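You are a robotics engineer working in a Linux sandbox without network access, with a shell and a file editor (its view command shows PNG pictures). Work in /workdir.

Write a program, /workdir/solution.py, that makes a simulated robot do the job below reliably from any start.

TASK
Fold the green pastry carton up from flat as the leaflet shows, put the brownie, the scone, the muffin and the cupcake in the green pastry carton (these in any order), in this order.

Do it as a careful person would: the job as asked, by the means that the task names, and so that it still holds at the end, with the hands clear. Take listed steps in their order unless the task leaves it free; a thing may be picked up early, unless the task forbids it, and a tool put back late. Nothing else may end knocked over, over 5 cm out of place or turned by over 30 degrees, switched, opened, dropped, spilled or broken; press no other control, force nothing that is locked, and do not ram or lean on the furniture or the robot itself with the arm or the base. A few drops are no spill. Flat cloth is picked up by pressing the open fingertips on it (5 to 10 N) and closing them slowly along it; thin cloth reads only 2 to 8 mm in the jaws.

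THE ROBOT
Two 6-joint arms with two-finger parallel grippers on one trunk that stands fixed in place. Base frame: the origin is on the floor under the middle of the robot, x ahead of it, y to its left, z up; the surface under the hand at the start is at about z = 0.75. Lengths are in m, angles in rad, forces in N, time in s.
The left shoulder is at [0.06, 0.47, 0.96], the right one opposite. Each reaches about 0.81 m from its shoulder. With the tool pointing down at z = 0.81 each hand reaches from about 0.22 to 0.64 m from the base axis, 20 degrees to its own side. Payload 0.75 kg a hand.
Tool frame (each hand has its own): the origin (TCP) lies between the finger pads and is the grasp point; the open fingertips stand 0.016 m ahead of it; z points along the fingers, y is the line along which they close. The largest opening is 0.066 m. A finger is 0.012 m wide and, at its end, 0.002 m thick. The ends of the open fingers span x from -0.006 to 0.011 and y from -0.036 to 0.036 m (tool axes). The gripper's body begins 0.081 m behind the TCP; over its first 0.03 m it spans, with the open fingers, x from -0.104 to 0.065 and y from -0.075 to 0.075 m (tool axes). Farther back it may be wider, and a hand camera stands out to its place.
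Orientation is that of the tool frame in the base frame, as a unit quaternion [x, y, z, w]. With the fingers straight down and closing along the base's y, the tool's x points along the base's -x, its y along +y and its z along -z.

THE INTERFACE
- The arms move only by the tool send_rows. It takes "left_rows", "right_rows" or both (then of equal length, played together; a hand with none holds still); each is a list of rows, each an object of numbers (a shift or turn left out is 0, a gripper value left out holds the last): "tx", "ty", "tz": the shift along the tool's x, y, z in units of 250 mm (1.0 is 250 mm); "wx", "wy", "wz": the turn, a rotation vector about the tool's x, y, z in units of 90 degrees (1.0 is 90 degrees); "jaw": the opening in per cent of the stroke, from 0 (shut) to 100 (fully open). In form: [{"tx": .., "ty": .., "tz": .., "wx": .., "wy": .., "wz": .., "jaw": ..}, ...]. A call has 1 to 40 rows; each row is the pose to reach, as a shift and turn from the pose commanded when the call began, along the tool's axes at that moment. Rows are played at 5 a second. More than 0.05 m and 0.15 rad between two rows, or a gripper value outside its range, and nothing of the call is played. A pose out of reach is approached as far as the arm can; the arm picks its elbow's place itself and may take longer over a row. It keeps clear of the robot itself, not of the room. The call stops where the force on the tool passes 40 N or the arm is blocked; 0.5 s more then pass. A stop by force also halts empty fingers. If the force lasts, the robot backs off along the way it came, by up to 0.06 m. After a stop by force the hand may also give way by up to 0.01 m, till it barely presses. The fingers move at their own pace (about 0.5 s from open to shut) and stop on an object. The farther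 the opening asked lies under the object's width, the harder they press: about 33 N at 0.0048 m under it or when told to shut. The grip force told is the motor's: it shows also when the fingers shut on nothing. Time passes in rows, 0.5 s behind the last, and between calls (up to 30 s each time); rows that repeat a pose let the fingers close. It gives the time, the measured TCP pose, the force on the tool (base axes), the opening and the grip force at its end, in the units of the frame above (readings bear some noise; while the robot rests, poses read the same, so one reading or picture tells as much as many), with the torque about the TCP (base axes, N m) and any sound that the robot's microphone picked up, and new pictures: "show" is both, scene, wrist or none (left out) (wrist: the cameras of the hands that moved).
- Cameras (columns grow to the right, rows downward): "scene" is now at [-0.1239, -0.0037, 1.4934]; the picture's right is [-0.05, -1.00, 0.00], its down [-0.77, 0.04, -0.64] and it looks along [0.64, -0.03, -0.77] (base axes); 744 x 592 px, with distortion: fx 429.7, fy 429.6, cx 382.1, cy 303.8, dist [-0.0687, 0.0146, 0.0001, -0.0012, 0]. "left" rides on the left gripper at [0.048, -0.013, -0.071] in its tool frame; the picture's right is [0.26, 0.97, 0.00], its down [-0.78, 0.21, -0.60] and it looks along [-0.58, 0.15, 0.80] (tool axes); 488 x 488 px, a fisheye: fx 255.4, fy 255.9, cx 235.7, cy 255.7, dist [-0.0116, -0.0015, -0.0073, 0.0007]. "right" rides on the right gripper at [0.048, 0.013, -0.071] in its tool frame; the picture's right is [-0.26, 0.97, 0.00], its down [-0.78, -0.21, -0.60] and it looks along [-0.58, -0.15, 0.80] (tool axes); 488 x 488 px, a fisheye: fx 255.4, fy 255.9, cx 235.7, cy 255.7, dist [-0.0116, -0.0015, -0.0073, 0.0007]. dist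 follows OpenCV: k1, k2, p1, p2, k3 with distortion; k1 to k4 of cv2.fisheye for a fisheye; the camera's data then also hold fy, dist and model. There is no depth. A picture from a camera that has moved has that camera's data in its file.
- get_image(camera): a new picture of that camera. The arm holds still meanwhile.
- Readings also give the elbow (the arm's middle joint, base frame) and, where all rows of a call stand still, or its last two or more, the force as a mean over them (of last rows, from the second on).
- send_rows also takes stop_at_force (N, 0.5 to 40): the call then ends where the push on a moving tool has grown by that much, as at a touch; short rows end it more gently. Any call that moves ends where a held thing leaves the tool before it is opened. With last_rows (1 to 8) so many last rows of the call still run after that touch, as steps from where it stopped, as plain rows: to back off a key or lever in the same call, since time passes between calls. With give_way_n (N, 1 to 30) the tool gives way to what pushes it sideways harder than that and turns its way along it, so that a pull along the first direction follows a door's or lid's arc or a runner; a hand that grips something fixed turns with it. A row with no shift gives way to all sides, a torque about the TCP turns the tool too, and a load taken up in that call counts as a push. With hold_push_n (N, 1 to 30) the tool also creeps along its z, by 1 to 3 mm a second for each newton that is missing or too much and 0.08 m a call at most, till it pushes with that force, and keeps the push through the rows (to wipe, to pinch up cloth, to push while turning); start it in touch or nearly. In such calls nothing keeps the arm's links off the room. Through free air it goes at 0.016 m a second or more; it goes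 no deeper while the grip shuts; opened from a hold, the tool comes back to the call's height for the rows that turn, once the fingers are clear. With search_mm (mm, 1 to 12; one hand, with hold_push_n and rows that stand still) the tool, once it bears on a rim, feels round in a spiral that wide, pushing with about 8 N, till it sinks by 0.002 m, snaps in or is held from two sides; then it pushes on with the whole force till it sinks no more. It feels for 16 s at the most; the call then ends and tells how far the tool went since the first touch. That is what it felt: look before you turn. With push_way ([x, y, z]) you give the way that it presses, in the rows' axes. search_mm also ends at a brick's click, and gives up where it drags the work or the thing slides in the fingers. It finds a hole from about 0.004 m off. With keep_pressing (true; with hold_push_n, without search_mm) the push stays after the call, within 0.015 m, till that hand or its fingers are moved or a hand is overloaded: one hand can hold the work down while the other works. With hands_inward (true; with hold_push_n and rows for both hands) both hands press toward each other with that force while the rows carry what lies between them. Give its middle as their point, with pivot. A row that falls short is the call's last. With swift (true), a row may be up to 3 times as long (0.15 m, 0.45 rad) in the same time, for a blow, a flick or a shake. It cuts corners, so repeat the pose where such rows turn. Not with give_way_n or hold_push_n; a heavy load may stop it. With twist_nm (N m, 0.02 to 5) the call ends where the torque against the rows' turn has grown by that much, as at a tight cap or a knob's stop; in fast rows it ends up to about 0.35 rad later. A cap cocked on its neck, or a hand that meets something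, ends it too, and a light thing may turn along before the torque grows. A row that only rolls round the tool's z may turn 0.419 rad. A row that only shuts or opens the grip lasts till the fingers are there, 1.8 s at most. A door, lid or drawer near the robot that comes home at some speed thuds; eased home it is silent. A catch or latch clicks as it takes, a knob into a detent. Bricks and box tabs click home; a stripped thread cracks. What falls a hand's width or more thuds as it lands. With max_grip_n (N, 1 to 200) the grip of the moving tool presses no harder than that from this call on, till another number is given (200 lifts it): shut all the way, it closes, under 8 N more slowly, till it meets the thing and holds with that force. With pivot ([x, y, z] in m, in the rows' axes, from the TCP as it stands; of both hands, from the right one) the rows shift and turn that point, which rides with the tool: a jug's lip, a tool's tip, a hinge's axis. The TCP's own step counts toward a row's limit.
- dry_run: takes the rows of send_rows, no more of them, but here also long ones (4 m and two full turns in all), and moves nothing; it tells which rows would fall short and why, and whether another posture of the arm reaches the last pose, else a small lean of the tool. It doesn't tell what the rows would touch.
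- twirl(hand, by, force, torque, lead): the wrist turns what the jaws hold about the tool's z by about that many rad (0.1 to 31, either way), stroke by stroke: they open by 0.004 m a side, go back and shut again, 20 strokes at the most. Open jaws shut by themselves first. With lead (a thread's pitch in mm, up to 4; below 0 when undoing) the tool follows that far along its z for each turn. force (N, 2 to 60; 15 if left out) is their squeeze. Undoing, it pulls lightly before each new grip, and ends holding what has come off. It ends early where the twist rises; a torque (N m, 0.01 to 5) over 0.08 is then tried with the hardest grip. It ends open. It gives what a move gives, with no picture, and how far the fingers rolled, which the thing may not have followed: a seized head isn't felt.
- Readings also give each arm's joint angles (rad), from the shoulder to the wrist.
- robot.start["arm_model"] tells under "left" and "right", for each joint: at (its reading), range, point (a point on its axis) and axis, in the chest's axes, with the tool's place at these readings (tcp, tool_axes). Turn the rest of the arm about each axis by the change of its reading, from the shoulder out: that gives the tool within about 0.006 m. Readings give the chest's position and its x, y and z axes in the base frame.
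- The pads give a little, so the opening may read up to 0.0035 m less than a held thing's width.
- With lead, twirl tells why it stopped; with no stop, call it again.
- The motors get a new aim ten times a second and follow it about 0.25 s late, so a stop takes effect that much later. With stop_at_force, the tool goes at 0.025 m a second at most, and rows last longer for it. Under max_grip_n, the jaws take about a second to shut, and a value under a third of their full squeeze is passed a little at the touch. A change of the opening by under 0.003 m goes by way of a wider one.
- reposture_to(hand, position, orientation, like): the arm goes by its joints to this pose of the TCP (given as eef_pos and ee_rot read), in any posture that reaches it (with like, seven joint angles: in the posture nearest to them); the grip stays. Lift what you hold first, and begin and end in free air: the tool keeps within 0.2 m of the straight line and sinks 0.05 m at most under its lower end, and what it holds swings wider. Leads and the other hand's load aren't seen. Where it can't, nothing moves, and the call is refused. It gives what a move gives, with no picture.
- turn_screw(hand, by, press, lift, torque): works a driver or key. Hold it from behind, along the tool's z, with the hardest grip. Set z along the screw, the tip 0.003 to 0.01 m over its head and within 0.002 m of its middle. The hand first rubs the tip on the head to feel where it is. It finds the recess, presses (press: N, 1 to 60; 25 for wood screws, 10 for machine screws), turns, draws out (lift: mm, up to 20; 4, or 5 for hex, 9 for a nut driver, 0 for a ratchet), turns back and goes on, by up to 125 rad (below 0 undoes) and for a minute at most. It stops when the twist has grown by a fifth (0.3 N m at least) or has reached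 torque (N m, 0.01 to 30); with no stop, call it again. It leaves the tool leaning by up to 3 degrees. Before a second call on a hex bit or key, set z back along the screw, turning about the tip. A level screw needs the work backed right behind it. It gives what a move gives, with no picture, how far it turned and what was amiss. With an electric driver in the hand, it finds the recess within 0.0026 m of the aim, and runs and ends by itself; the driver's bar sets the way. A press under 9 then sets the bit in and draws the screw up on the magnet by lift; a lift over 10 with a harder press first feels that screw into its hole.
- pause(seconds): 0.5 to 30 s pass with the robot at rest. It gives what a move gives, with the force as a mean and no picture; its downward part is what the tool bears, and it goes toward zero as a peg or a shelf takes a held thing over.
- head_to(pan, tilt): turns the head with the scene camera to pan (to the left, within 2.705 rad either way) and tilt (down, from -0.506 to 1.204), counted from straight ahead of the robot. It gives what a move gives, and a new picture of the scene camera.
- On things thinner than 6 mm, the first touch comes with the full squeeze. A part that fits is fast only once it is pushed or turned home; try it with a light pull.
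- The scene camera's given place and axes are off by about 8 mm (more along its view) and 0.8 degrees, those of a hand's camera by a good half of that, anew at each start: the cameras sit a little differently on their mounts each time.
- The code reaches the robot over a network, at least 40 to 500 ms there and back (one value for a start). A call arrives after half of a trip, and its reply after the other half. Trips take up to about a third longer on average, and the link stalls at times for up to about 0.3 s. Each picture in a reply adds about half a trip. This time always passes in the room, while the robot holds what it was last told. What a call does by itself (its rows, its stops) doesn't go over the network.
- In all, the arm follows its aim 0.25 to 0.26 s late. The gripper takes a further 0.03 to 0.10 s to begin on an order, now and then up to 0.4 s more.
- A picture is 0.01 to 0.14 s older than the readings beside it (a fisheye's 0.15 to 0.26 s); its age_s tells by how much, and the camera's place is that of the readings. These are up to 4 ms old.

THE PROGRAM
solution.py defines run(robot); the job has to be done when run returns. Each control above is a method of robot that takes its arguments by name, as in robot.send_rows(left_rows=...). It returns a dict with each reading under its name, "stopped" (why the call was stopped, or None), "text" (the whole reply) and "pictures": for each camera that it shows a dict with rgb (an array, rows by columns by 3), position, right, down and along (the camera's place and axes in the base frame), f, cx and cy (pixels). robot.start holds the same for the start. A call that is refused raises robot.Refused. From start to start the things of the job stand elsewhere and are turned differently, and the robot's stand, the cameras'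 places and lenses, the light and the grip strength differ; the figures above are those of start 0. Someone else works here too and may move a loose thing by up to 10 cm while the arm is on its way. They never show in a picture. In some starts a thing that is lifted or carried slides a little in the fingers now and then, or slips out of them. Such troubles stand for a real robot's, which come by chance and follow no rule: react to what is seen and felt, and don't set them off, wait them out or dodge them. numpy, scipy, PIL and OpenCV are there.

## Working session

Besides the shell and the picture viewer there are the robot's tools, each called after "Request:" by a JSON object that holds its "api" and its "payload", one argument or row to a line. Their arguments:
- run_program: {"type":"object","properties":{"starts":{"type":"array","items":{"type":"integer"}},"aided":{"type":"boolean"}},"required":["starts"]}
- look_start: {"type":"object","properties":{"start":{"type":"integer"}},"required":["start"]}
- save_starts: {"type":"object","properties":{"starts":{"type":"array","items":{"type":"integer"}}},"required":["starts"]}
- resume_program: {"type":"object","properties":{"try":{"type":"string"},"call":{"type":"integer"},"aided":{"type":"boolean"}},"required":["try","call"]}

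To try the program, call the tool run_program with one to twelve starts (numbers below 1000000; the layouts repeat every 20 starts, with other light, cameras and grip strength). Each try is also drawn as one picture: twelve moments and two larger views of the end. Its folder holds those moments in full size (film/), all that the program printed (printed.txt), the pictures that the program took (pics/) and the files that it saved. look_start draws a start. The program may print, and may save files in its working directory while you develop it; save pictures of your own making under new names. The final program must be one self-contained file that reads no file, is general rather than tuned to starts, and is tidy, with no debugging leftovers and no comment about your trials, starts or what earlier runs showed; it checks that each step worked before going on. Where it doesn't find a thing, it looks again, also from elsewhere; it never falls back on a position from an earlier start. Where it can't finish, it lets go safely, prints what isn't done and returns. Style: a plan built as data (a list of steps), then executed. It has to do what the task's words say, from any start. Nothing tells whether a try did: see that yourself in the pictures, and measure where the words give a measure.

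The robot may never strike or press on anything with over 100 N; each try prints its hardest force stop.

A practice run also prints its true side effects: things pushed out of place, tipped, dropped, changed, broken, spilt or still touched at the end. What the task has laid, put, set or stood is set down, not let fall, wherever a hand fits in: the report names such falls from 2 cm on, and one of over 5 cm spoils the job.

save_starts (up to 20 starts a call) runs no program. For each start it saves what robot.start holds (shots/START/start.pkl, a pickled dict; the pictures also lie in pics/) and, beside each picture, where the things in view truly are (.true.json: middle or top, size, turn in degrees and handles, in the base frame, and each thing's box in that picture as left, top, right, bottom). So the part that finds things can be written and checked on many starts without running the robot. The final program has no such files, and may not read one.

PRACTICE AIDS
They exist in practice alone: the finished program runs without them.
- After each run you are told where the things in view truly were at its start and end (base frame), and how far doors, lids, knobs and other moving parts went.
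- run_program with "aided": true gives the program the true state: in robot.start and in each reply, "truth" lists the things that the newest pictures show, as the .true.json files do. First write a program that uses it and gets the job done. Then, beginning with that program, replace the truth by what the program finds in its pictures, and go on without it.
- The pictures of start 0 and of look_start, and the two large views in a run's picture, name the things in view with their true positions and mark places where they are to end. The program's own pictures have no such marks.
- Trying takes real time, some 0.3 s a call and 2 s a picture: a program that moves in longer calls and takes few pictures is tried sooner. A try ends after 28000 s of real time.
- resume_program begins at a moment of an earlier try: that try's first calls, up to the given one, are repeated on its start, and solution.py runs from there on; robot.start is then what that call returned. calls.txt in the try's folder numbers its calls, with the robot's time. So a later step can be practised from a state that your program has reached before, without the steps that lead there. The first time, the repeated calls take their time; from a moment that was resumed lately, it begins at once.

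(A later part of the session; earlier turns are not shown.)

```bash
cd /workdir; cat src/e_room.py src/f_strokes.py
```

```text
# ---------------------------------------------------------------- the table

def finger_points(gap, sign):
    """Points on the back of a finger and on its pad, from between the fingertips."""
    back = [(a * (5 + 0.3 * h), sign * (gap / 2 + 2 + 0.42 * h), -h) for h in (0, 12, 20, 28, 34, 40, 46, 54, 70)
            for a in (1, 0, -1)]
    return np.array(back + [(a * (6 + 0.3 * h), sign * gap / 2, -h) for h in (0, 55) for a in (1, -1)])


def hand_points(gap):
    """Points round the fingers, the gripper's body, its camera and the wrist."""
    points = [*finger_points(gap, 1), *finger_points(gap, -1)]
    for box in (((-22, 18), (-75, 0, 75), (-97, -121)), ((40, 62), (-35, -12, 12, 35), (-71,)), ((62,), (-35, 35), (-101,)),
                ((-107, -75), (-25, 0, 25), (-95, -146)), ((-50, 50), (-50, 50), (-216,))):
        points += itertools.product(*box)
    return np.array(points)


def hull(way):
    return way.place + hand_points(STROKE if way.gap is None else way.gap) @ way.axes.T


def arm_margins(wrists, pointing):
    """For wrists at places about the shoulder, about how far they are from the arm's full stretch, from the
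    shoulder's lowest pitch, and from a straight wrist, which has lost a freedom."""
    span, level = np.linalg.norm(wrists, axis=1), np.linalg.norm(wrists[:, :2], axis=1)
    rise = np.arctan2(wrists[:, 2], level)
    pitch, slope = (np.arccos(np.clip((near ** 2 + span ** 2 - far ** 2) / (2 * near * span), -1, 1)) + sign * rise
                    for near, far, sign in ((UPPER_ARM, FOREARM, 1), (FOREARM, UPPER_ARM, -1)))
    bend = np.arccos(np.cos(slope) * (wrists[:, :2] @ pointing[:2]) / level - np.sin(slope) * pointing[2])
    return [597 - span, ((pitch + KINK) / DEG - 24) * 3, (bend / DEG - 13) * 3]


@dataclass
class Room:
    """The free part of the dark work strip: its back edge (x) and the nearest things on either side (y).

    near is how much nearer to the robot the hand reads than it is."""

    back: float
    left: float
    right: float
    near: float = 0.0

    DEPTH = 270

    def slack(self, frame, ways, shifts, card=(), side="left"):
        """For each shift of the frame, by how much hand and card keep clear of everything and within reach."""
        dx, dy = np.atleast_2d(shifts).T
        x, y, z = (frame.to_base(np.concatenate([hull(way) for way in ways] + list(card))) - UP * TABLE).T
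        margins = [self.left - 4 - y.max() - dy]
        if z.min() < 76:
            margins += [self.back + 16 - x[z < 76].max() - dx,
                        (y + np.interp(z, (14, 20, 60, 76), (0, 15, 15, 200))).min() + dy - self.right]
        if len(card):
            margins.append(min(frame.x - 70, x[z < 8].min() + 30) + dx - (self.back - self.DEPTH))
        for way in ways:
            tip, axes = frame.to_base(way.place), frame.axes @ way.axes
            wrist = tip - axes[:, 2] * (HAND + TIP[2]) - shoulder(side)
            wrist = np.stack([wrist[0] + dx, wrist[1] + dy, wrist[2] + 0 * dx], 1)
            margins += arm_margins(wrist, axes[:, 2])
            if way.place[2] < 100:
                margins.append(tip[0] + dx - stand_off(axes) - 25 * max(0, axes[0, 2]) - self.near)
            if way.place[2] < 20:
                margins.append(tip[0] + dx - abs(axes[0, 1]) * way.gap / 2 - 14 - (self.back - self.DEPTH))
        return np.min(margins, 0)

    def best_shift(self, frame, ways, enough, card=(), side="left"):
        """The shortest shift of the frame that gives enough slack, or else the most, and that slack."""
        shifts = np.mgrid[-160:161:4, -300:301:4].reshape(2, -1).T
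        slack = self.slack(frame, ways, shifts, card, side)
        best = np.argmax(np.minimum(slack, enough) - 0.02 * np.linalg.norm(shifts, axis=1))
        return shifts[best], slack[best]

    def fit_in(self, frame, way, side="left"):
        """A way through free air, shifted as little as it needs to be clear and within reach."""
        shift = self.best_shift(frame, [way], 12, side=side)[0]
        return way._replace(place=way.place + vec(*shift, 0) @ frame.axes)


def find_room(view, cues, blank):
    """Measures the free part of the strip about the blank, in a picture of the scene camera."""
    cell, half = 4, (280, 520)
    values, _ = table_map(view, cues.all, Frame(blank.x, blank.y), half, cell, 0)
    plain, light = np.abs(values[..., 0]) < 0.14, values[..., 2]
    row, column = half[0] // cell, half[1] // cell
    level = np.median(light[row - 10:row + 10, column - 20:column + 20])
    dark = (plain & (light < level - 0.15))[:, column - 110:column + 60].mean(1)
    drop = [dark[k - 3:k].mean() - dark[k:k + 3].mean() for k in range(row + 12, len(dark) - 3)]
    edge = row + 12 + int(np.argmax(drop))
    band = slice(max(0, edge - 48), edge - 3)
    strip = np.percentile(light[band][plain[band]], 25)
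    things = cv2.morphologyEx((plain & (light > (strip + level) / 2 + 0.2))[band].astype(np.uint8), cv2.MORPH_OPEN,
                              np.ones((3, 3), np.uint8)).any(0)
    things[[0, -1]] = True
    left = column + int(np.argmax(things[column:]))
    right = column - int(np.argmax(things[column::-1]))
    return Room(blank.x + (edge - 0.5 - row) * cell, blank.y + (left - 0.5 - column) * cell,
                blank.y + (right + 0.5 - column) * cell)


# ---------------------------------------------------------- folding strokes
# One finger (A) stands on the card and holds it down while the other (B) moves the flap.

FULL_GRIP, SAFE = 200, 88


def tool_yaw(azimuth):
    """Turn of the tool, out of the two that close along an azimuth, that suits the left wrist."""
    return wrap(azimuth - 90 + 50, 180) - 50


def straddle(anchor, azimuth, yaw, width, roll, gap=None, push=0.0, share=0.0, pitch=0.0):
    """Finger A at the anchor, B a width away along the azimuth and raised by the roll.

    The push bears on A, or by share on a point toward B. The pitch leans the hand about the line between them."""
    tilt = turn(np.cross(heading(azimuth), UP), roll) @ turn(heading(azimuth), pitch)
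    span = tilt @ heading(azimuth) * width
    return Way(anchor + span / 2, tilt @ turn(UP, yaw) @ DOWN, width if gap is None else gap, push,
               anchor + span * share)


def small_steps(keys, sizes):
    """Rows along a polyline of keys, none longer than the given sizes in the first columns."""
    keys = np.array(keys, float)
    lengths = (np.abs(np.diff(keys[:, :len(sizes)], axis=0)) / sizes).max(1)
    along = np.concatenate([[0], np.cumsum(np.maximum(lengths, 1e-3))])
    stops = np.linspace(0, along[-1], max(1, int(along[-1])) + 1)[1:]
    return np.stack([np.interp(stops, along, column) for column in keys.T], 1)


def jaws_later(ways):
    """The jaws are quicker than the arm, so they are told each opening one row later."""
    return [way._replace(gap=before.gap) for way, before in zip(ways[1:] + ways[-1:], ways)]


def touch_width(gap, length, angle, roll):
    """Opening at which B touches a flap that stands at an angle, with A a gap behind its hinge."""
    x, z = gap + length * cos(angle), length * sin(angle)
    width = x * cos(roll) + z * sin(roll) - 0.105 * max(z * cos(roll) - x * sin(roll), 0)
    if angle > 84 + roll:
        width = max(width, (gap * sin(angle) + CARD / 2) / sin(angle - roll))
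    return width


class Stroke:
    """A run of moves of one hand in the carton's frame. Its envelope is the ways that need the most room."""

    def perform(self, arm, carton):
        """Returns why the stroke ended early, or None."""
        self.arm, self.carton = arm, carton
        try:
            self.run()
        except Halt as halt:
            self.let_go()
            return str(halt)
        return None

    def play(self, ways, **options):
        self.arm.follow(self.carton, ways, **options)

    def approach(self, way):
        """Comes down to a way from above."""
        high = way.place + UP * max(8, SAFE - way.place[2])
        self.arm.hurry(self.carton, way._replace(place=high), grip=FULL_GRIP)
        self.arm.move(self.carton, way.place, step=15, hold=1)

    def leave(self, ways):
        """Plays the last ways and then rises straight up."""
        last = ways[-1]
        heights = np.linspace(last.place[2], SAFE, 2 + int(max(0, SAFE - last.place[2]) / 18))[1:]
        rise = [Way(vec(*last.place[:2], z), last.axes, last.gap) for z in heights if z > last.place[2]]
        self.play(ways + rise, grip=FULL_GRIP)

    def let_go(self):
        """After a stop: opens away from the lower finger, then rises."""
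        (finger, across), width = self.arm.lower_finger(self.carton), self.arm.width
        axes = self.arm.pose(self.carton)[1]
        for steps in (((1, 5), (2, 12), (3, 20), (5, 28)), ((10, 28), (22, 28)), ((45, 28), (68, 28), (SAFE, 28))):
            gaps = [(lift, min(STROKE, width + wider)) for lift, wider in steps]
            try:
                self.play([Way(finger + across * gap / 2 + UP * lift, axes, gap) for lift, gap in gaps], grip=FULL_GRIP)
            except Halt:
                continue


@dataclass
class Lever(Stroke):
    """Raises a flap: pinches its edge against the anchor, rolls the hand, then closes to overfold it."""

    hinge: tuple
    azimuth: float
    gap: float
    length: float
    angle: float
    roll_to: float
    fold_to: float = None
    end_roll: float = None
    push: float = 16
    grip: float = 6
    spare: float = 4
    hover: float = 48
    chunk: float = 14
    pitch: float = 0
    slides_at: float = 42

    def way(self, roll, width, gap=None, push=0.0, share=0.0, lift=0.0):
        pitch = self.pitch * max(roll, 0) / self.roll_to
        anchor = vec(*self.hinge, 0.5 + 2 * sin(max(roll, 0)) + 4 * sin(abs(pitch)) + lift)
        anchor -= heading(self.azimuth) * self.gap
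        return straddle(anchor, self.azimuth, tool_yaw(self.azimuth), width, roll, gap, push, share, pitch)

    def width_at(self, angle, roll):
        return touch_width(self.gap, self.length, angle, roll)

    def opening(self):
        return min(STROKE - 0.5, self.gap + max(0, self.length * cos(self.angle)) + self.spare + 5 * (self.angle > 80))

    def envelope(self):
        width = 35 if self.fold_to else self.width_at(self.roll_to + 8, self.roll_to)
        last = min(width, self.width_at(self.fold_to or 0, self.roll_to))
        return [self.way(0, self.opening()), self.way(0, self.opening(), lift=SAFE), self.way(0.75 * self.roll_to, width + 8),
                self.way(self.roll_to, width), self.way(self.roll_to, last)]

    def ease(self):
        self.push = max(11, self.push - 0.7 * max(0, np.linalg.norm(self.arm.force) - 26))

    def landing(self, roll, share=0.0):
        """Hovers over the anchor, and returns the ways down and into the push."""
        width = self.opening()
        self.approach(self.way(roll, width, lift=self.hover))
        return ([self.way(roll, width, lift=z) for z in np.linspace(self.hover, 0.5, 2 + int(self.hover / 9))[1:]]
                + [self.way(roll, width, None, self.push * k, share) for k in (0.3, 0.7, 1, 1)])

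    def run(self):
        roll, angle, jaw, slides = np.interp(self.angle, (9, 18), (-0.3, 2)), self.angle, self.opening(), True
        if angle < 4.5:
            roll, angle, jaw, slides = self.ratchet(7, 1, self.catch_edge())
        elif angle < 40:
            width = self.width_at(angle, roll)
            self.play(self.landing(roll) + [self.way(roll, width + 0.5, width - 7, self.push)] * 4, grip=self.grip)
            self.arm.touches(self.carton, 1.3)
            depth = self.length * sin(angle - roll) - self.gap * sin(roll)
            roll, angle, jaw, slides = self.ratchet(roll, depth, width - 7)
        else:
            self.play(self.landing(roll))
            self.arm.touches(self.carton, 1.3)
        keys = [(roll, self.arm.width, 0.7 * self.push)]
        if self.fold_to and slides:
            keys, angle = self.overfold(roll, self.arm.width, jaw, angle), self.fold_to
        self.release(keys, angle)

    def catch_edge(self):
        """Pinches the edge of a flap that lies flat and lifts it a little, till it holds. Returns the opening asked."""
        width, wide = self.width_at(0, 0) - 1.5, self.opening()
        jaw, ways = width - 5.5, self.landing(-1.5, 0.5)
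        for roll, grip in ((-1.5, 0), (-0.8, 2), (-2.2, 0), (-1.2, 3)):
            ways = ways or ([self.way(r, wide, None, 9) for r in (5, 3, 1)]
                            + [self.way(roll, wide, None, self.push * k, 0.5) for k in (0.8, 1)])
            ways += [self.way(roll, width + 2, jaw, self.push, 0.5)] * 4
            ways += [self.way(roll, width + 1, jaw, self.push, share) for share in (0.33, 0.17)]
            ways += [self.way(roll + (7 - roll) * (k / 3) ** 1.5, width, jaw, self.push) for k in range(4)]
            self.play(ways, grip=self.grip + grip)
            self.arm.touches(self.carton, 1.3)
            if self.arm.width > jaw + 1.2 and self.arm.squeeze > 1.5:
                return jaw
            ways = []
        raise Halt("the edge slips from the finger")

    def ratchet(self, roll, depth, jaw):
        """Rolls the hand with the flap's edge pinched at a depth on B.

        Returns roll, flap angle, opening asked, and whether the edge now slides along B."""
        def angle_at(r):
            return r + math.asin(np.clip((depth + self.gap * sin(r)) / self.length, -1, 1)) / DEG

        slides = False
        while roll < self.roll_to and not slides:
            self.ease()
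            rolls = np.linspace(roll, min(self.roll_to, roll + self.chunk), 4)
            widths = np.array([self.width_at(angle_at(r), r) for r in rolls])
            widths += self.arm.width - widths[0]
            if widths[-1] - 5 < jaw:
                jaw = min(jaw - 3.5, widths[-1] - 6)
            self.play([self.way(r, w, jaw, self.push + r / 10) for r, w in zip(rolls[1:], widths[1:])], grip=self.grip)
            roll, ahead = rolls[-1], widths[-1] - self.arm.width
            slides = bool(self.fold_to) and angle_at(roll) - roll > (26 if ahead > 3 else self.slides_at)
            if depth < 6 and self.arm.width < jaw + 1:
                break
        angle = angle_at(roll)
        if slides:
            angle = max(angle, min(a for a in range(20, 120) if self.width_at(a, roll) < self.arm.width or a == 119))
        return roll, angle, jaw, slides

    def overfold(self, roll, width, jaw, angle):
        """Closes B onto the flap's back. Returns the keys of the way back."""
        keys, first_roll = [(roll, width, 0, 0)], roll
        long_arm = self.gap > self.length
        for a in np.linspace(angle, self.fold_to, 25)[1:]:
            roll = min(first_roll + (a - angle) * 0.9, self.roll_to, max(first_roll, a - 42))
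            if self.end_roll:
                roll = min(roll, np.interp(a, (90, 130), (self.roll_to, self.end_roll)))
            if long_arm:
                roll = min(roll, atan2(30 * sin(a) + CARD, self.gap + 30 * cos(a)))
            width = min(width, self.width_at(a, roll))
            keys.append((roll, width, np.interp(a, (145, 160), (0, 5)) * long_arm, 0.6 * max(0, -cos(a))))
        rows = small_steps(keys, (5, 3.4))
        before = self.way(*keys[0][:2], jaw)
        for part in np.array_split(rows, max(1 + (len(rows) > 2), len(rows) // 4)):
            self.ease()
            ways = [self.way(r, w, min(jaw, w - 1), self.push - less, share) for r, w, less, share in part]
            self.play(jaws_later([before] + ways), grip=FULL_GRIP)
            before = ways[-1]
        width = self.arm.width
        return [(roll, width, 7)] + [
            (r, w, 6) for r, w, _, _ in keys[::-1] if w > width + 2 and r >= min(roll, 20)]

    def release(self, keys, angle):
        need = self.gap + self.length * max(0, cos(0.48 * (angle - 12))) + 5
        roll = max(4, min(keys[-1][0], 15, math.acos(min(1, need / STROKE)) / DEG))
        width = min(STROKE, max(need / cos(roll), keys[-1][1] + 4))
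        middle = [key for key in keys[1:] if key[1] < width - 8] or [(keys[0][0], min(width, keys[0][1] + 10), 8)]
        rows = [keys[0], *small_steps(keys[:1] + middle + [(roll, width, 7)], (6, 4.5))]
        ways = jaws_later([self.way(r, w, None, push) for r, w, push in rows])
        self.leave(ways + [self.way(roll, width, None, 3), self.way(roll, width, lift=3)])


@dataclass
class Knuckle(Lever):
    """Stands the inner wall up, then pinches its root and lifts it, so that the narrow top is creased too."""

    # B's rise and its way inward
    PATH = ((0.8, 0.7), (1.6, 1), (2.4, 1.5), (3.2, 2.2), (4, 3.2), (4.6, 4.5), (5, 6))

    def envelope(self):
        return [self.way(0, self.opening()), self.way(0, self.opening(), lift=SAFE), self.way(18, 36)]

    def reach(self):
        """How far out B stands."""
        place, axes = self.arm.pose(self.carton)
        return place @ heading(self.azimuth) + abs(axes[:, 1] @ heading(self.azimuth)) * self.arm.width / 2

    def run(self):
        self.play(self.landing(2))
        self.arm.touches(self.carton, 1.3)
        wide, near = self.opening(), self.gap + 3.5
        ways = [self.way(np.interp(width, (near, wide - 8), (0, 2)), width, None, self.push)
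                for width in np.linspace(wide, near, int((wide - near) / 3.4) + 1)]
        self.play(jaws_later(ways) + ways[-1:])
        for jaw in self.gap - vec(3, 7, 11):
            self.play([self.way(0, jaw + 2, jaw, self.push)] * 4, grip=5)
            if self.arm.width > jaw + 0.8:
                break
        root, start = self.arm.width, self.reach()
        keys = [(atan2(up, root - inward), math.hypot(up, root - inward)) for up, inward in self.PATH]
        roll, jaw = keys[-1][0], root - 9
        self.play([self.way(r, width - 2, jaw, self.push + 3) for r, width in keys], grip=12)
        for _ in range(2):
            if start - self.reach() < 5.5:
                roll, jaw = roll + 2, jaw - 3.4
                self.play([self.way(roll, self.arm.width - 4, jaw, self.push + 3)] * 2, grip=13)
        self.release([(roll, self.arm.width, 7)], 150)


class EarSweep(Stroke):
    """Swings B round the anchor, from outside an ear to well past its folded place."""

    # (inward from the long wall, outward from the ear's hinge)
    ANCHOR = (12, -37)
    PATH = ((-37, 3), (-24, 14), (-11, 21), (2, 22), (14, 18), (22, 8), (25, -4), (22, -14), (18, -20), (15, -23))
    ROLL, PUSH = 10, 16

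    def __init__(self, su, sv):
        self.anchor, *path = [vec(su * (WALL_HINGE - n), sv * (EAR_HINGE + out), 0.5)
                              for n, out in (self.ANCHOR, *self.PATH)]
        spans = np.array(path) - self.anchor
        azimuths = np.unwrap(np.arctan2(spans[:, 1], spans[:, 0])) / DEG
        self.keys = list(zip(azimuths, np.linalg.norm(spans, axis=1) / cos(self.ROLL)))
        middle = (azimuths[0] + azimuths[-1]) / 2
        self.twist = tool_yaw(middle) - middle

    def way(self, azimuth, width, push=0.0, lift=0.0):
        return straddle(self.anchor + UP * lift, azimuth, azimuth + self.twist, width, self.ROLL, None, push)

    def envelope(self):
        return [self.way(*key) for key in self.keys] + [self.way(*self.keys[0], lift=SAFE)]

    def run(self):
        first = self.keys[0]
        self.approach(self.way(*first, lift=50))
        sweep = [self.way(*key, self.PUSH) for key in small_steps(self.keys, (6, 3.4))]
        self.play([self.way(*first, lift=z) for z in (39, 27, 15, 5, 0.5)]
                  + [self.way(*first, self.PUSH * k) for k in (0.5, 1, 1)] + sweep[:len(sweep) // 2])
        self.play(sweep[len(sweep) // 2:] + sweep[-1:], grip=8)
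        back = [self.way(*key, 9) for key in small_steps(self.keys[:3:-1], (8, 5))]
        self.leave(back + [self.way(*self.keys[4], 3), self.way(*self.keys[4], lift=2.5)])


@dataclass
class Drag(Stroke):
    """Slides the flat blank with both fingertips pressed on its floor."""

    target: Frame

    def way(self, place, push=0.0):
        return straddle(place - 30 * EY, 90, 0, 60, 0, None, push, 0.5)

    def envelope(self):
        return [self.way(UP)]

    def run(self):
        shift = self.carton.from_base(self.target.origin) * 1.25
        shift *= min(1, 80 / (np.linalg.norm(shift) + 1))
        start = vec(np.clip(275 - self.carton.x, -shift[0] / 8, 38), 0, 1)
        end = start + shift
        self.approach(self.way(start + 8 * UP))
        slide = [self.way(start + shift * k, 12) for k in np.linspace(0, 1, 2 + int(np.linalg.norm(shift) / 7))]
        self.leave([self.way(start + 3 * UP), self.way(start, 6)] + slide
                   + [slide[-1], self.way(end, 6), self.way(end + 3 * UP)])


@dataclass
class Carry(Stroke):
    """Clamps a long wall, which also stands it upright, and slides the carton to a target frame."""

    target: Frame
    su: int
    angle: float

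    def envelope(self):
        lean = max(0, WALL * cos(self.angle))
        return [Way(vec(self.su * (WALL_HINGE + lean / 2), 0, z), turn(UP, -90) @ DOWN, 24 + lean) for z in (24, SAFE)]

    def run(self):
        aside, axes, wide = self.envelope()[0][:3]
        clamp = vec(self.su * WALL_HINGE, 0, 24)
        self.approach(Way(aside + 28 * UP, axes, wide))
        closing = [Way(aside + (clamp - aside) * k, axes, wide * (1 - k)) for k in (0, 0.3, 0.6, 1, 1, 1)]
        ways = [Way(aside + UP * z, axes, wide) for z in (18, 8)] + closing
        shift, yaw = self.carton.from_base(self.target.origin), wrap(self.target.yaw - self.carton.yaw)
        for k in np.linspace(0, 1, 2 + int(max(np.linalg.norm(shift) / 12, abs(yaw) / 4))):
            ways.append(Way(turn(UP, yaw * k) @ clamp + shift * k + 0.5 * UP, turn(UP, yaw * k) @ axes, 0))
        self.play(ways + ways[-1:], grip=FULL_GRIP)
        self.carton = self.target
        self.leave(jaws_later(closing[3::-1]) + closing[:1])


@dataclass
class RollOver(Stroke):
    """Rolls a creased end wall over the ears and pushes its tabs home.

    Points are (outward from the wall's hinge, up). The slope is the inner wall's, downward from the level."""

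    sv: int
    outer: float = 90
    crease: float = 180

    RADIUS, SPAN = 26, 58

    def way(self, a, b_out, push=0.0, spare=0.0, roll=0.0):
        width = b_out - a[0]
        return straddle(vec(0, self.sv * (OUTER_HINGE + a[0]), a[1]), 90 * self.sv, tool_yaw(90 * self.sv),
                        width, roll, max(0, width + spare), push, 0.3)

    def on_inner_wall(self, outer, slope, radius):
        top = outer + (180 + slope - outer) * 0.53
        out = OUTER * cos(outer) + TOP * cos(top) - radius * cos(slope) - CARD / 2 * sin(slope)
        up = OUTER * sin(outer) + TOP * sin(top) - radius * sin(slope) + CARD / 2 * (1 + cos(slope))
        return vec(out, up)

    def envelope(self):
        first, low = self.on_inner_wall(self.outer, self.outer + self.crease - 180, self.RADIUS), vec(-36, 10)
        return [self.way(first, first[0] + self.SPAN), self.way(low, low[0] + self.SPAN)]

    def play_parts(self, ways, **options):
        """Plays the ways in short calls, so that the soft arm keeps up with the jaws."""
        for first in range(0, len(ways), 4):
            self.play(ways[first:first + 4], **options)

    def height(self):
        return self.arm.pose(self.carton)[0][2]

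    def run(self):
        self.hook()
        self.clamp_home()

    def hook(self):
        """A bears on the inner wall and draws the outer wall upright by it, before it comes down on the ears.
        Then B closes in behind the outer wall."""
        first = min(0, self.outer + self.crease - 180)
        radius, push = np.interp(first, (-40, -15), (27, 22)), np.interp(first, (-40, -15), (1, 4))
        a = self.on_inner_wall(self.outer, first, radius)
        self.approach(self.way(a + (0, 9), a[0] + self.SPAN))
        ways = [self.way(a + (0, 4), a[0] + self.SPAN)]
        keys = [(self.outer, first, radius), (self.outer + 2, first + 12, radius), (74, max(-6, first + 16), 32),
                (77, max(4, first + 19), 31), (81, 20, 29), (84, 30, 27)]
        for key in small_steps(keys, (2.2, 5)):
            a = self.on_inner_wall(*key)
            ways.append(self.way(a, a[0] + self.SPAN, push))
        for slope, b_out in ((37, 24), (44, 17), (50, 11), (56, 6), (62, 3), (67, 1.5), (72, 0.75), (72, 0.75)):
            ways.append(self.way(self.on_inner_wall(min(89, 80 + slope / 7.5), slope, self.RADIUS), b_out, 2))
        self.play_parts(jaws_later(ways))

    def clamp_home(self):
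        """Squeezes both walls together, strokes the inner one down and lets go."""
        shut, outside = -TOP - CARD / 2, CARD / 2
        self.play_parts([self.way(self.on_inner_wall(90, slope, self.RADIUS), outside, 2, -12)
                         for slope in (78, 84, 90, 90, 90, 90)], grip=7)
        if self.height() > 28:
            raise Halt("the inner wall rests on the ears")
        if self.arm.width > 8:
            self.play([self.way((shut, 17), outside, 0, -6)] * 4, grip=FULL_GRIP)
        for keys in (((16, 4), (16, 8), (16, 8), (15, 12)), ((15, 12), (14, 15)), ((13, 15),) * 2, ((11, 17),) * 2):
            if "click" not in self.arm.heard and self.height() > 9:
                self.play([self.way((shut, up), outside, push, -6) for up, push in keys], grip=9)
        for up, push, roll, rows in ((11, 12, 0, 4), (9, 15, 3, 2), (9, 15, 6, 2), (9, 15, 9, 2)):
            if "click" not in self.arm.heard:
                self.play([self.way((shut, up), outside, push, -9, roll)] * rows, grip=FULL_GRIP)
        self.leave([self.way((shut, 11), outside, 0, -6)]
                   + [self.way((shut - 0.7 * k, 11 + 0.3 * k), outside + 0.3 * k) for k in (4, 12, 24, 36, 50, 50)])


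class Squeeze(RollOver):
    """Clamps an end that is already rolled over, to bring its tabs over their slots."""

    def envelope(self):
        return [self.way((-26, up), 14) for up in (18, SAFE)]

    def hook(self):
        self.approach(self.way((-26, 52), 14))
        self.play([self.way((-26, up), 14) for up in (42, 32, 23, 18)] + [self.way((-18, 18), 5)])


@dataclass
class Press(Stroke):
    """Presses on the top of a rolled end, whose tabs already stand in their slots, till they click."""

    sv: int

    def way(self, up, push=0.0):
        return straddle(vec(-25, self.sv * (OUTER_HINGE - TOP), up), 0, tool_yaw(0), 50, 0, None, push, 0.5)

    def envelope(self):
        return [self.way(up) for up in (42, SAFE)]

    def run(self):
        self.approach(self.way(52))
        self.play([self.way(48), self.way(45, 3), self.way(44, 8), self.way(43.5, 13), self.way(43.5, 13)])
        for push in (18, 23):
            if "click" not in self.arm.heard:
                self.play([self.way(43.5, push)] * 3)
        self.leave([self.way(44, 4), self.way(48)])
```

```bash
cd /workdir; sed -n 1,300p src/g_job.py
```

```text
# ------------------------------------------------------------------ the job

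PARKED = {side: Way(vec(330, 520 * sign, 300 if side == "left" else 260), DOWN) for side, sign in SIDE.items()}
STAND_EDGE = 186
CAMERA_SEAT, CAMERA_LOOK = vec(45, -13, -87), vec(-0.32, 0.08, 0.89)
# Turn of the tool, direction and size of its lean, and the camera's distance.
CALIBRATION_VIEWS = ((0, 0, 0, 230), (0, 0, -20, 210), (-60, 90, 25, 220), (-120, 0, 0, 210), (-90, 0, 25, 200),
                     (-90, 90, -25, 210), (-155, 0, 0, 220), (0, 90, 20, 190), (60, 0, -10, 210), (0, 0, 0, 180))


class Unfinished(Exception):
    """A step of the plan cannot be done."""


class Job:
    """The robot, and what it knows of the table and the carton."""

    def __init__(self, robot):
        self.robot = robot
        self.arms = {side: Arm(robot, side) for side in SIDE}
        self.arm = self.arms["left"]
        self.carton, self.angles, self.room = None, dict.fromkeys(PANELS, 0.0), None
        self.viewed, self.head, self.head_shift = None, None, np.zeros(6)
        self.pastries, self.held = {pastry.name: replace(pastry) for pastry in PASTRIES}, None

    def park(self, side):
        arm = self.arms[side]
        if np.linalg.norm(arm.pose(BASE)[0] - PARKED[side].place) < 30:
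            return
        try:
            if arm.calibrated:
                return arm.hurry(BASE, PARKED[side])
        except Halt:
            pass
        arm.reposture(BASE, PARKED[side])

    def use(self, side):
        """The arm on a side, calibrated and with the other one out of its way."""
        arm = self.arms[side]
        self.park("left" if side == "right" else "right")
        if not arm.calibrated:
            arm.shift = self.calibrate(arm, sight_finished, vec(0, -40, 20)).origin - self.carton.origin
        self.viewed = self.viewed if arm is self.arm else None
        return arm

    def find_flat(self):
        """The blank in a picture of the scene camera."""
        for self.head in ((0.0, 0.7), (0.35, 0.8), (-0.2, 0.9)):
            view, cues = self.scene_view()
            blank, score = find_blank(view, cues, Frame(380, 200), (160, 240), range(-60, 61, 3))
            if score > 0.55:
                return view, cues, blank
        raise Unfinished("the flat carton is not to be seen")

    def calibrate(self, arm, sight, target):
        """Looks at the carton from many sides, which tells where the fingertips truly are. Returns its frame."""
        carton, sightings, sign = self.carton, [], SIDE[arm.side]
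        for yaw, azimuth, lean, distance in CALIBRATION_VIEWS:
            axes = turn(np.cross(heading(azimuth * sign), UP), lean) @ turn(UP, yaw * sign) @ DOWN
            place = target - axes @ ((CAMERA_LOOK / np.linalg.norm(CAMERA_LOOK) * distance + CAMERA_SEAT) * (1, sign, 1))
            frame = Frame(carton.x, carton.y)
            way = self.room.fit_in(frame, Way(vec(*place[:2], max(place[2], 104)), axes, STROKE), arm.side)
            try:
                arm.hurry(frame, way, hold=2, show="wrist")
            except Halt:
                continue
            view, cues = self.hand_view(arm)
            fit = sight(view, cues, carton)
            if fit.share > (0.5 if len(sightings) > 4 else 0.42):
                sightings.append(Sighting(view.picture, arm.joints, fit.carton.from_base(fit.view.place),
                                          fit.carton.axes.T @ fit.view.axes))
                carton = fit_arm(arm, sightings, fit.carton)
        if len(sightings) < 4:
            raise Unfinished(f"the {arm.side} hand's camera does not see the carton well")
        arm.calibrated = True
        return carton

    @property
    def shape(self):
        return vec(*self.angles.values())

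    def hand_view(self, arm):
        """The picture that came with an arm's last move."""
        picture = arm.reply["pictures"][arm.side]
        view = arm.view(picture, arm.joints)
        cues = Cues(picture, arm.side).hide_front(view, STAND_EDGE + self.room.near)
        if arm.width < STROKE - 6:
            place, axes = arm.pose(BASE)
            for sign in (1, -1):
                cues.hide(view, BASE.to_base(place + finger_points(arm.width, sign) @ axes.T))
        return view, cues

    def scene_view(self):
        """A picture of the whole table, with the arms out of the way."""
        for side in ("right", "left"):
            self.park(side)
        picture = self.robot.head_to(pan=self.head[0], tilt=self.head[1])["pictures"]["scene"]
        self.viewed = None
        return View(picture).shifted(self.head_shift), Cues(picture)

    def glance(self, su, sv, height):
        """Looks down on one side of the carton, and fits the carton to the picture."""
        facing = {(BACK, 0): -180, (FRONT, 0): 0, (0, LEFT): -90, (0, RIGHT): 90}[su, sv]
        for share in (1, 0.9, 0.8, 0.7, 0.5):
            axes = turn(UP, facing * share) @ DOWN
            way = self.room.fit_in(self.carton, Way(vec(85 * su, 130 * sv, height) - axes @ CAMERA_SEAT, axes, STROKE))
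            joints = self.arm.joints_for(self.carton, way)
            if joints is not None and -0.6 < joints[5] * np.sign(-facing) < 2.8:
                break
        self.arm.hurry(self.carton, way, hold=2, show="wrist", grip=FULL_GRIP)
        sight = (*self.hand_view(self.arm), self.carton, self.shape, (su, sv))
        fit = follow_carton(*sight)
        return fit if fit.share > 0.55 else max(fit, follow_carton(*sight, far=True), key=lambda one: one.share)

    def look(self, su, sv):
        """Brings what is known of the carton up to date. Where it isn't seen well, looks again from elsewhere."""
        if self.viewed == (su, sv):
            return
        for height, enough, from_head in ((200, 0.48, False), (240, 0.44, False), (200, 0.38, True), (220, 0.3, False)):
            if from_head:
                self.relocate(locate(*self.scene_view(), self.carton, [self.shape], 200, range(-60, 61, 3)))
            try:
                fit = self.glance(su, sv, height)
            except Halt:
                continue
            if fit.share > enough:
                moved = np.linalg.norm(fit.carton.origin - self.carton.origin)
                self.angles, self.viewed = dict(zip(PANELS, fit.angles)), (su, sv)
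                self.relocate(fit.carton)
                if moved < 45:
                    return
        if self.viewed != (su, sv):
            raise Unfinished("the carton is not to be seen")

    def relocate(self, carton):
        """Notes where the carton now is, with what is in it."""
        for pastry in self.packed():
            pastry.frame = Frame(*carton.to_base(self.carton.from_base(pastry.frame.origin))[:2],
                                 pastry.frame.yaw + carton.yaw - self.carton.yaw)
        self.carton = carton

    def card(self):
        return [panel_corners(self.shape)]

    def slack(self, stroke, frame=None):
        return self.room.slack(frame or self.carton, stroke.envelope(), (0, 0))[0]

    def perform(self, stroke):
        """Returns whether the stroke ran to its end."""
        self.viewed = None
        stop = stroke.perform(self.arm, self.carton)
        if stop and "robot's body" in stop:
            self.room.near += 8
        return not stop

    def make_room(self, strokes, insist):
        """Returns the stroke that has the most room, or slides the carton to where one has and returns None."""
        strokes = strokes + [replace(stroke, pitch=pitch) for stroke in strokes for pitch in (14, -14)
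                             if isinstance(stroke, Lever) and stroke.roll_to > 25]
        best = max(strokes, key=lambda stroke: min(self.slack(stroke), 25) - 0.9 * abs(getattr(stroke, "pitch", 0)))
        walls = [su for su in (FRONT, BACK) if self.angles["wall", su] > 44]
        on_table = self.carton.x - 80 > self.room.back - Room.DEPTH
        if self.slack(best) > (-8 if insist else 2) and (insist or on_table and (not walls or abs(self.carton.yaw) < 12)):
            return best
        frame = Frame(self.carton.x, self.carton.y, 0 if walls else self.carton.yaw)
        options = [self.room.best_shift(frame, stroke.envelope(), 30, self.card()) for stroke in strokes]
        shift, slack = max(options, key=lambda option: min(option[1], 12) - 0.05 * np.linalg.norm(option[0]))
        if np.linalg.norm(shift) < 6 and abs(frame.yaw - self.carton.yaw) < 4:
            return best
        self.slide(Frame(frame.x + shift[0], frame.y + shift[1], frame.yaw))
        return None

    def slide(self, target):
        """Moves the carton by a wall that stands, or else by its floor."""
        carries = [Carry(target, su, self.angles["wall", su]) for su in (FRONT, BACK) if self.angles["wall", su] > 44]
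        carries = [(min(self.slack(carry), self.slack(carry, target), 10), carry) for carry in carries]
        slack, stroke = max(carries, key=lambda pair: pair[0], default=(-100, None))
        if slack < -8:
            target = Frame(target.x, target.y, self.carton.yaw)
            stroke = Drag(target)
        if self.perform(stroke):
            self.relocate(target)

    def let_go(self, arm):
        """Puts back what a hand still holds, then opens it and raises it."""
        for _ in range(3):
            try:
                if arm.holding and arm.width > 24 and arm.pose(BASE)[0][2] > self.held[0].tips + 14:
                    pastry, yaw, lean = self.held
                    arm.hurry(pastry.ground, pastry.grasp(yaw, lean, lift=max(60, arm.pose(BASE)[0][2] - pastry.tips)))
                    set_down(arm, pastry, yaw, lean, insist=True)
                else:
                    release(arm)
                return
            except Halt:
                continue

    def stand_back(self):
        for side, arm in self.arms.items():
            if arm.holding:
                self.let_go(arm)
            try:
                self.park(side)
            except Halt:
                continue

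    def packed(self):
        return [pastry for pastry in self.pastries.values() if pastry.inside]

    def note(self, pastry, frame):
        """Notes where a pastry was seen."""
        u, v, _ = self.carton.from_base(frame.origin)
        pastry.frame, pastry.foot = frame, CARD if abs(u) < 50 and abs(v) < 84 else PLATTER_FLOOR

    def find_pastries(self):
        """Looks at the whole table. A small change in the carton's place is put down to the head's camera."""
        view, cues = self.scene_view()
        seen = locate(view, cues, self.carton, [FINISHED], 150, range(-45, 46, 3))
        error = self.carton.origin - seen.origin
        if np.linalg.norm(error) < 16 and abs(seen.yaw - self.carton.yaw) < 7:
            view = view.shifted(vec(*error, 0, 0, 0))
        else:
            self.relocate(seen)
        missing = []
        for name, found in spot_all(view, cues, list(self.pastries.values()), self.room).items():
            if found.score > 0.35:
                self.note(self.pastries[name], found.frame)
            else:
                missing.append(name)
        return missing

    def find_close(self, arm, pastry):
        """Finds a pastry in the hand's last picture, and returns by how much it was off."""
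        view, cues = self.hand_view(arm)
        image, before = tints(view, cues, pastry.frame), pastry.frame
        for reach in (30, 55):
            found = spot(view, cues, image, pastry, before, reach)
            if found.score > 0.45:
                self.note(pastry, found.frame)
                return np.linalg.norm(found.frame.origin - before.origin)
        raise Halt(f"the {pastry.name} is not where it was")

    def find_carton_past(self, arm, held):
        """Finds the carton in the picture of a hand that holds a pastry, and returns by how much it was off."""
        view, cues = self.hand_view(arm)
        place, axes = arm.pose(BASE)
        cues.hide(view, BASE.to_base(place + held.hull() * (1.15, 1.15, 1) - UP * held.tips))
        for pastry in self.packed():
            cues.hide(view, pastry.ground.to_base(pastry.hull() + UP * pastry.foot))
        fit, before = sight_finished(view, cues, self.carton, 1.5, 0.3), self.carton
        off = np.linalg.norm(fit.carton.origin - before.origin) + abs(fit.carton.yaw - before.yaw)
        if fit.share < (0.24 if off < 10 else 0.36):
            return None
        self.relocate(fit.carton)
        return off


# ------------------------------------------------------------------- steps

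NAMES = {(BACK, 0): "back", (FRONT, 0): "front", (0, LEFT): "left", (0, RIGHT): "right"}


class Survey:
    text = "find the flat carton"

    def carry_out(self, job):
        view, cues, seen = job.find_flat()
        job.carton, job.room = seen, find_room(view, cues, seen)
        job.carton = job.calibrate(job.arm, sight_blank, np.zeros(3))
        if np.linalg.norm(job.carton.origin - seen.origin) > 35:
            view, cues, seen = job.find_flat()
        room, (dx, dy, _) = find_room(view, cues, seen), job.carton.origin - seen.origin
        job.head_shift = vec(dx, dy, 0, 0, 0, 0)
        way = Way(vec(0, 0, 50), DOWN)
        read = chain("left", job.arm.joints_for(job.carton, way))
        job.room = Room(room.back + dx, room.left + dy, room.right + dy, job.carton.x - (read[0] + read[1] @ TIP)[0])


class Fold:
    """Looks, and strokes again, until a flap stands as it should."""

    most = 10

    def carry_out(self, job):
        slides, self.history = 0, []
        while True:
            job.look(*self.side)
            if self.done(job, len(self.history)):
                return
            if len(self.history) == self.most or slides > 4:
                raise Unfinished("the flap does not stay up")
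            self.prepare(job)
            stroke = job.make_room(self.strokes(job.angles, len(self.history)), insist=slides > 2)
            if stroke is None:
                slides += 1
            else:
                self.history.append(job.angles)
                self.perform(job, stroke)
```

```bash
cd /workdir; sed -n 300,580p src/g_job.py
```

```text
                self.perform(job, stroke)
                slides = 0

    def prepare(self, job):
        """Makes good what the last stroke has undone."""

    def perform(self, job, stroke):
        job.perform(stroke)

    def stalls(self, value, measure):
        """How many of the last strokes in a row have gained next to nothing."""
        count = 0
        for before in reversed(self.history):
            if value > measure(before) + 2.5:
                break
            count += 1
        return count


class RaiseWall(Fold):
    """A flat wall is first lifted by one of its ears, whose crease is the weaker."""

    most = 16

    def __init__(self, su):
        self.su, self.side, self.text = su, (su, 0), f"raise the {NAMES[su, 0]} wall"

    def done(self, job, tries):
        return job.angles["wall", self.su] > (84 if tries < 12 else 76)

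    def strokes(self, angles, tries):
        su, azimuth, wall = self.su, 90 - 90 * self.su, angles["wall", self.su]
        if 8 < wall < 20:
            wall = max(5, wall - 5 * (self.stalls(wall, lambda angles: angles["wall", su]) % 3))
        gap = min(45, 62 - WALL * cos(wall))
        if 11 <= wall < 31:
            return [Lever((su * WALL_HINGE, 0), azimuth, gap, WALL, wall, 37, push=16, spare=3.5, chunk=12)]
        if wall >= 31:
            fold_to = np.interp(gap, (20, 30, 35, 40, 43), (122, 140, 150, 156, 162)) + 0.3 * max(0, wall - 74)
            return [Lever((su * WALL_HINGE, 0), azimuth, gap, WALL, wall, 34, fold_to, push=17, spare=3.5, chunk=11)]
        ears = {sv: angles["ear", su, sv] for sv in (LEFT, RIGHT)}
        highest = max(ears.values())
        if wall < 5 and highest < min(27, 11 + 3.5 * tries):
            return [Lever((su * 77, sv * EAR_HINGE), 90 * sv, 5, 57, max(ear, 0), 40, grip=5, chunk=18, hover=40)
                    for sv, ear in ears.items() if ear > highest - 5 or tries % 4 == 3]
        return [Lever((su * WALL_HINGE, sv * (EAR_HINGE + 23 * cos(ear))), azimuth, 21, math.hypot(39, 21 * sin(ear)),
                      atan2(21 * sin(ear), 39) + wall, 35, push=18, grip=7, hover=45, chunk=14)
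                for sv, ear in ears.items() if ear > highest - 3]


class FoldEar(Fold):
    most = 4

    def __init__(self, su, sv):
        self.su, self.sv, self.side = su, sv, (0, sv)
        self.text = f"fold in the {NAMES[0, sv]} {NAMES[su, 0]} ear"

    def done(self, job, tries):
        return job.angles["ear", self.su, self.sv] > (68 if tries < 3 else 60)

    def strokes(self, angles, tries):
        return [EarSweep(self.su, self.sv)]


def crease_of(angles, sv):
    return angles["top", sv] + angles["inner", sv]


class CreaseInner(Fold):
    most = 16

    def __init__(self, sv):
        self.sv, self.side, self.text = sv, (0, sv), f"crease the {NAMES[0, sv]} inner wall"

    def done(self, job, tries):
        return crease_of(job.angles, self.sv) > (78 if tries < 12 else 65)

    def strokes(self, angles, tries):
        sv, crease = self.sv, crease_of(angles, self.sv)
        hinge = (0, sv * (OUTER_HINGE + OUTER + TOP))
        stalls = self.stalls(crease, lambda angles: crease_of(angles, sv))
        if crease < 18 and stalls % 2:
            crease = max(0, crease - 7)
        if crease < 12:
            return [Lever(hinge, 90 * sv, 21, INNER, crease, 36, grip=5, chunk=16, hover=45)]
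        if crease < (29 if stalls % 2 else 34):
            return [Lever(hinge, 90 * sv, 21, 42, crease, 26, 80, push=17, grip=5, spare=6, slides_at=28)]
        return [Knuckle(hinge, 90 * sv, 27, 42, crease, 18, push=17, spare=5)]


class RaiseOuter(Fold):
    def __init__(self, sv):
        self.sv, self.side, self.text = sv, (0, sv), f"raise the {NAMES[0, sv]} end wall"

    def done(self, job, tries):
        return job.angles["outer", self.sv] > (56 if tries < 4 else 47)

    def strokes(self, angles, tries):
        sv, outer = self.sv, angles["outer", self.sv]
        hinge, length = (0, sv * OUTER_HINGE), 45
        if outer < 17:
            return [Lever(hinge, 90 * sv, 10, length, outer, 46, grip=7, spare=9, hover=60)]
        gap = min(32, 61 - length * cos(outer))
        return [Lever(hinge, 90 * sv, gap, length, outer, 42, 118, grip=7, hover=60, chunk=11)]


class StandWall(Fold):
    """Folding an ear leaves its wall leaning outward, and the ear too far from the middle."""

    most = 3

    def __init__(self, su, sv):
        self.su, self.side, self.text = su, (0, sv), f"stand the {NAMES[su, 0]} wall upright"

    def done(self, job, tries):
        return job.angles["wall", self.su] > (85 if tries < 2 else 78)

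    def strokes(self, angles, tries):
        su = self.su
        return [Lever((su * WALL_HINGE, 0), 90 - 90 * su, 22, WALL, angles["wall", su], 6, 91 + 8 * tries, push=11, spare=8)]


class RollEnd(Fold):
    """The end is locked once both of its tabs have clicked."""

    most = 10

    def __init__(self, sv):
        self.sv, self.side, self.text = sv, (0, sv), f"roll the {NAMES[0, sv]} end over and lock it"
        self.clicks = 0

    def closed(self, angles):
        return crease_of(angles, self.sv) > 145 and angles["outer", self.sv] > 74

    def done(self, job, tries):
        return self.closed(job.angles) and (self.clicks >= 2 or sum(map(self.closed, self.history)) >= 4)

    def prepare(self, job):
        if not self.closed(job.angles):
            self.clicks = 0
            for step in (RaiseOuter(self.sv), StandWall(BACK, self.sv), StandWall(FRONT, self.sv)) if self.history else ():
                step.carry_out(job)

    def strokes(self, angles, tries):
        if not self.closed(angles):
            return [RollOver(self.sv, angles["outer", self.sv], crease_of(angles, self.sv))]
        return [Squeeze(self.sv) if sum(map(self.closed, self.history)) % 2 else Press(self.sv)]

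    def perform(self, job, stroke):
        job.arm.heard = ""
        if job.perform(stroke) or "click" in job.arm.heard:
            job.angles = {name: 90 if name[0] != "wall" and name[-1] == self.sv else angle
                          for name, angle in job.angles.items()}
        self.clicks += job.arm.heard.count("click")


class BringCarton:
    """Neither hand reaches both the far end of the platter and a carton that stands apart from it."""

    text = "slide the carton up to the platter"

    def carry_out(self, job):
        for _ in range(3):
            missing = job.find_pastries()
            if not missing:
                break
        else:
            raise Unfinished(f"the {missing[0]} is not to be seen")
        loose = [pastry.frame.y + 30 for pastry in job.pastries.values()
                 if not pastry.inside and pastry.frame.y < job.carton.y - 100]
        target = Frame(max(job.room.back - 190, 285 + job.room.near), max([job.room.right] + loose) + 114)
        for tries in range(4):
            job.look(0, RIGHT)
            u, v, _ = target.from_base(job.carton.origin)
            if abs(u) < 8 and -8 < v < 5 and abs(job.carton.yaw) < 4 or tries == 3:
                return
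            job.slide(target)


class Pack:
    """Puts a pastry in the carton, again if it slips or is not found in its place."""

    def __init__(self, name):
        self.name, self.text = name, f"put the {name} in the carton"

    def carry_out(self, job):
        pastry, self.arm = job.pastries[self.name], None
        for tries in range(6):
            if pastry.inside and (tries > 2 or self.in_place(job, pastry)):
                return
            try:
                transfer = self.line_up(job, pastry)
                if transfer:
                    self.bring(job, pastry, transfer)
                elif not pastry.inside:
                    BringCarton().carry_out(job)
            except Halt:
                job.let_go(self.arm)
                job.find_pastries()
        if not pastry.inside:
            raise Unfinished(f"the {self.name} cannot be brought there")

    @staticmethod
    def in_place(job, pastry):
        return min(np.linalg.norm(job.carton.from_base(pastry.frame.origin) - place) for place in PLACES) < 15

    def line_up(self, job, pastry):
        """Hovers over the pastry till it is seen to be under the hand. Returns the transfer, if there is one."""
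        seen = None
        for _ in range(5):
            placed = [other for other in job.packed() if other is not pastry]
            waiting = [pastry] + [other for other in job.pastries.values() if other is not pastry and not other.inside]
            transfer = plan_packing(job.arms, waiting, placed, job.carton, job.room.back, self.arm and self.arm.side)[0]
            if transfer.merit < -4:
                return None
            if seen and seen.side == transfer.side and abs(wrap(seen.pick.yaw - transfer.pick.yaw)) < 45:
                return transfer
            fresh = not job.arms[transfer.side].calibrated
            self.arm = job.use(transfer.side)
            if not fresh:
                hover(self.arm, pastry, transfer.pick.yaw, transfer.lean)
                seen = transfer if job.find_close(self.arm, pastry) < 14 else None
        raise Halt("the pastry does not stay under the hand")

    def bring(self, job, pastry, transfer):
        arm, lean = self.arm, transfer.lean
        others = [other for other in job.pastries.values() if other is not pastry]
        height = carrying_height(pastry, set_at(pastry, job.carton, transfer.place), others)
        take(arm, pastry, transfer.pick.yaw, lean, height - pastry.foot)
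        job.held, pastry.foot, aimed = (replace(pastry), transfer.pick.yaw, lean), PLATTER_FLOOR, False
        for _ in range(6):
            target = set_at(pastry, job.carton, transfer.place)
            put = best_hold(arm, target, lean, job.carton, others, job.room.back, True)
            if put.margin < -5:
                break
            if aimed and set_down(arm, target, put.yaw, lean):
                pastry.frame, pastry.foot = target.frame, CARD
                job.find_close(arm, pastry)
                return
            arm.hurry(target.ground, target.grasp(put.yaw, lean, lift=height - CARD), hold=2, show="wrist")
            check_hold(arm)
            off = job.find_carton_past(arm, pastry)
            aimed, height = off is not None and off < 12, height + 12 * (off is None)
        raise Halt("the place in the carton cannot be reached")


class Inspect:
    text = "check that all pastries are in the carton"

    def carry_out(self, job):
        for _ in range(3):
            job.find_pastries()
            loose = [name for name, pastry in job.pastries.items() if not pastry.inside]
            if not loose:
                return
            for name in loose:
                Pack(name).carry_out(job)
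        raise Unfinished(f"the {loose[0]} does not stay in")


PLAN = [
    Survey(),
    RaiseWall(BACK), RaiseWall(FRONT),
    FoldEar(BACK, LEFT), FoldEar(FRONT, LEFT), FoldEar(BACK, RIGHT), FoldEar(FRONT, RIGHT),
    CreaseInner(RIGHT), RaiseOuter(RIGHT), CreaseInner(LEFT), RaiseOuter(LEFT),
    StandWall(BACK, LEFT), StandWall(FRONT, LEFT), RollEnd(LEFT), RollEnd(RIGHT),
    BringCarton(), Pack("cupcake"), Pack("muffin"), Pack("scone"), Pack("brownie"), Inspect(),
]


def run(robot):
    job = Job(robot)
    for index, step in enumerate(PLAN):
        try:
            step.carry_out(job)
        except (Unfinished, Halt) as trouble:
            job.stand_back()
            print(f"Could not {step.text}: {trouble}.")
            print("Not done: " + "; ".join(later.text for later in PLAN[index:]) + ".")
            return
    print("The carton is folded and the four pastries are in it.")
```

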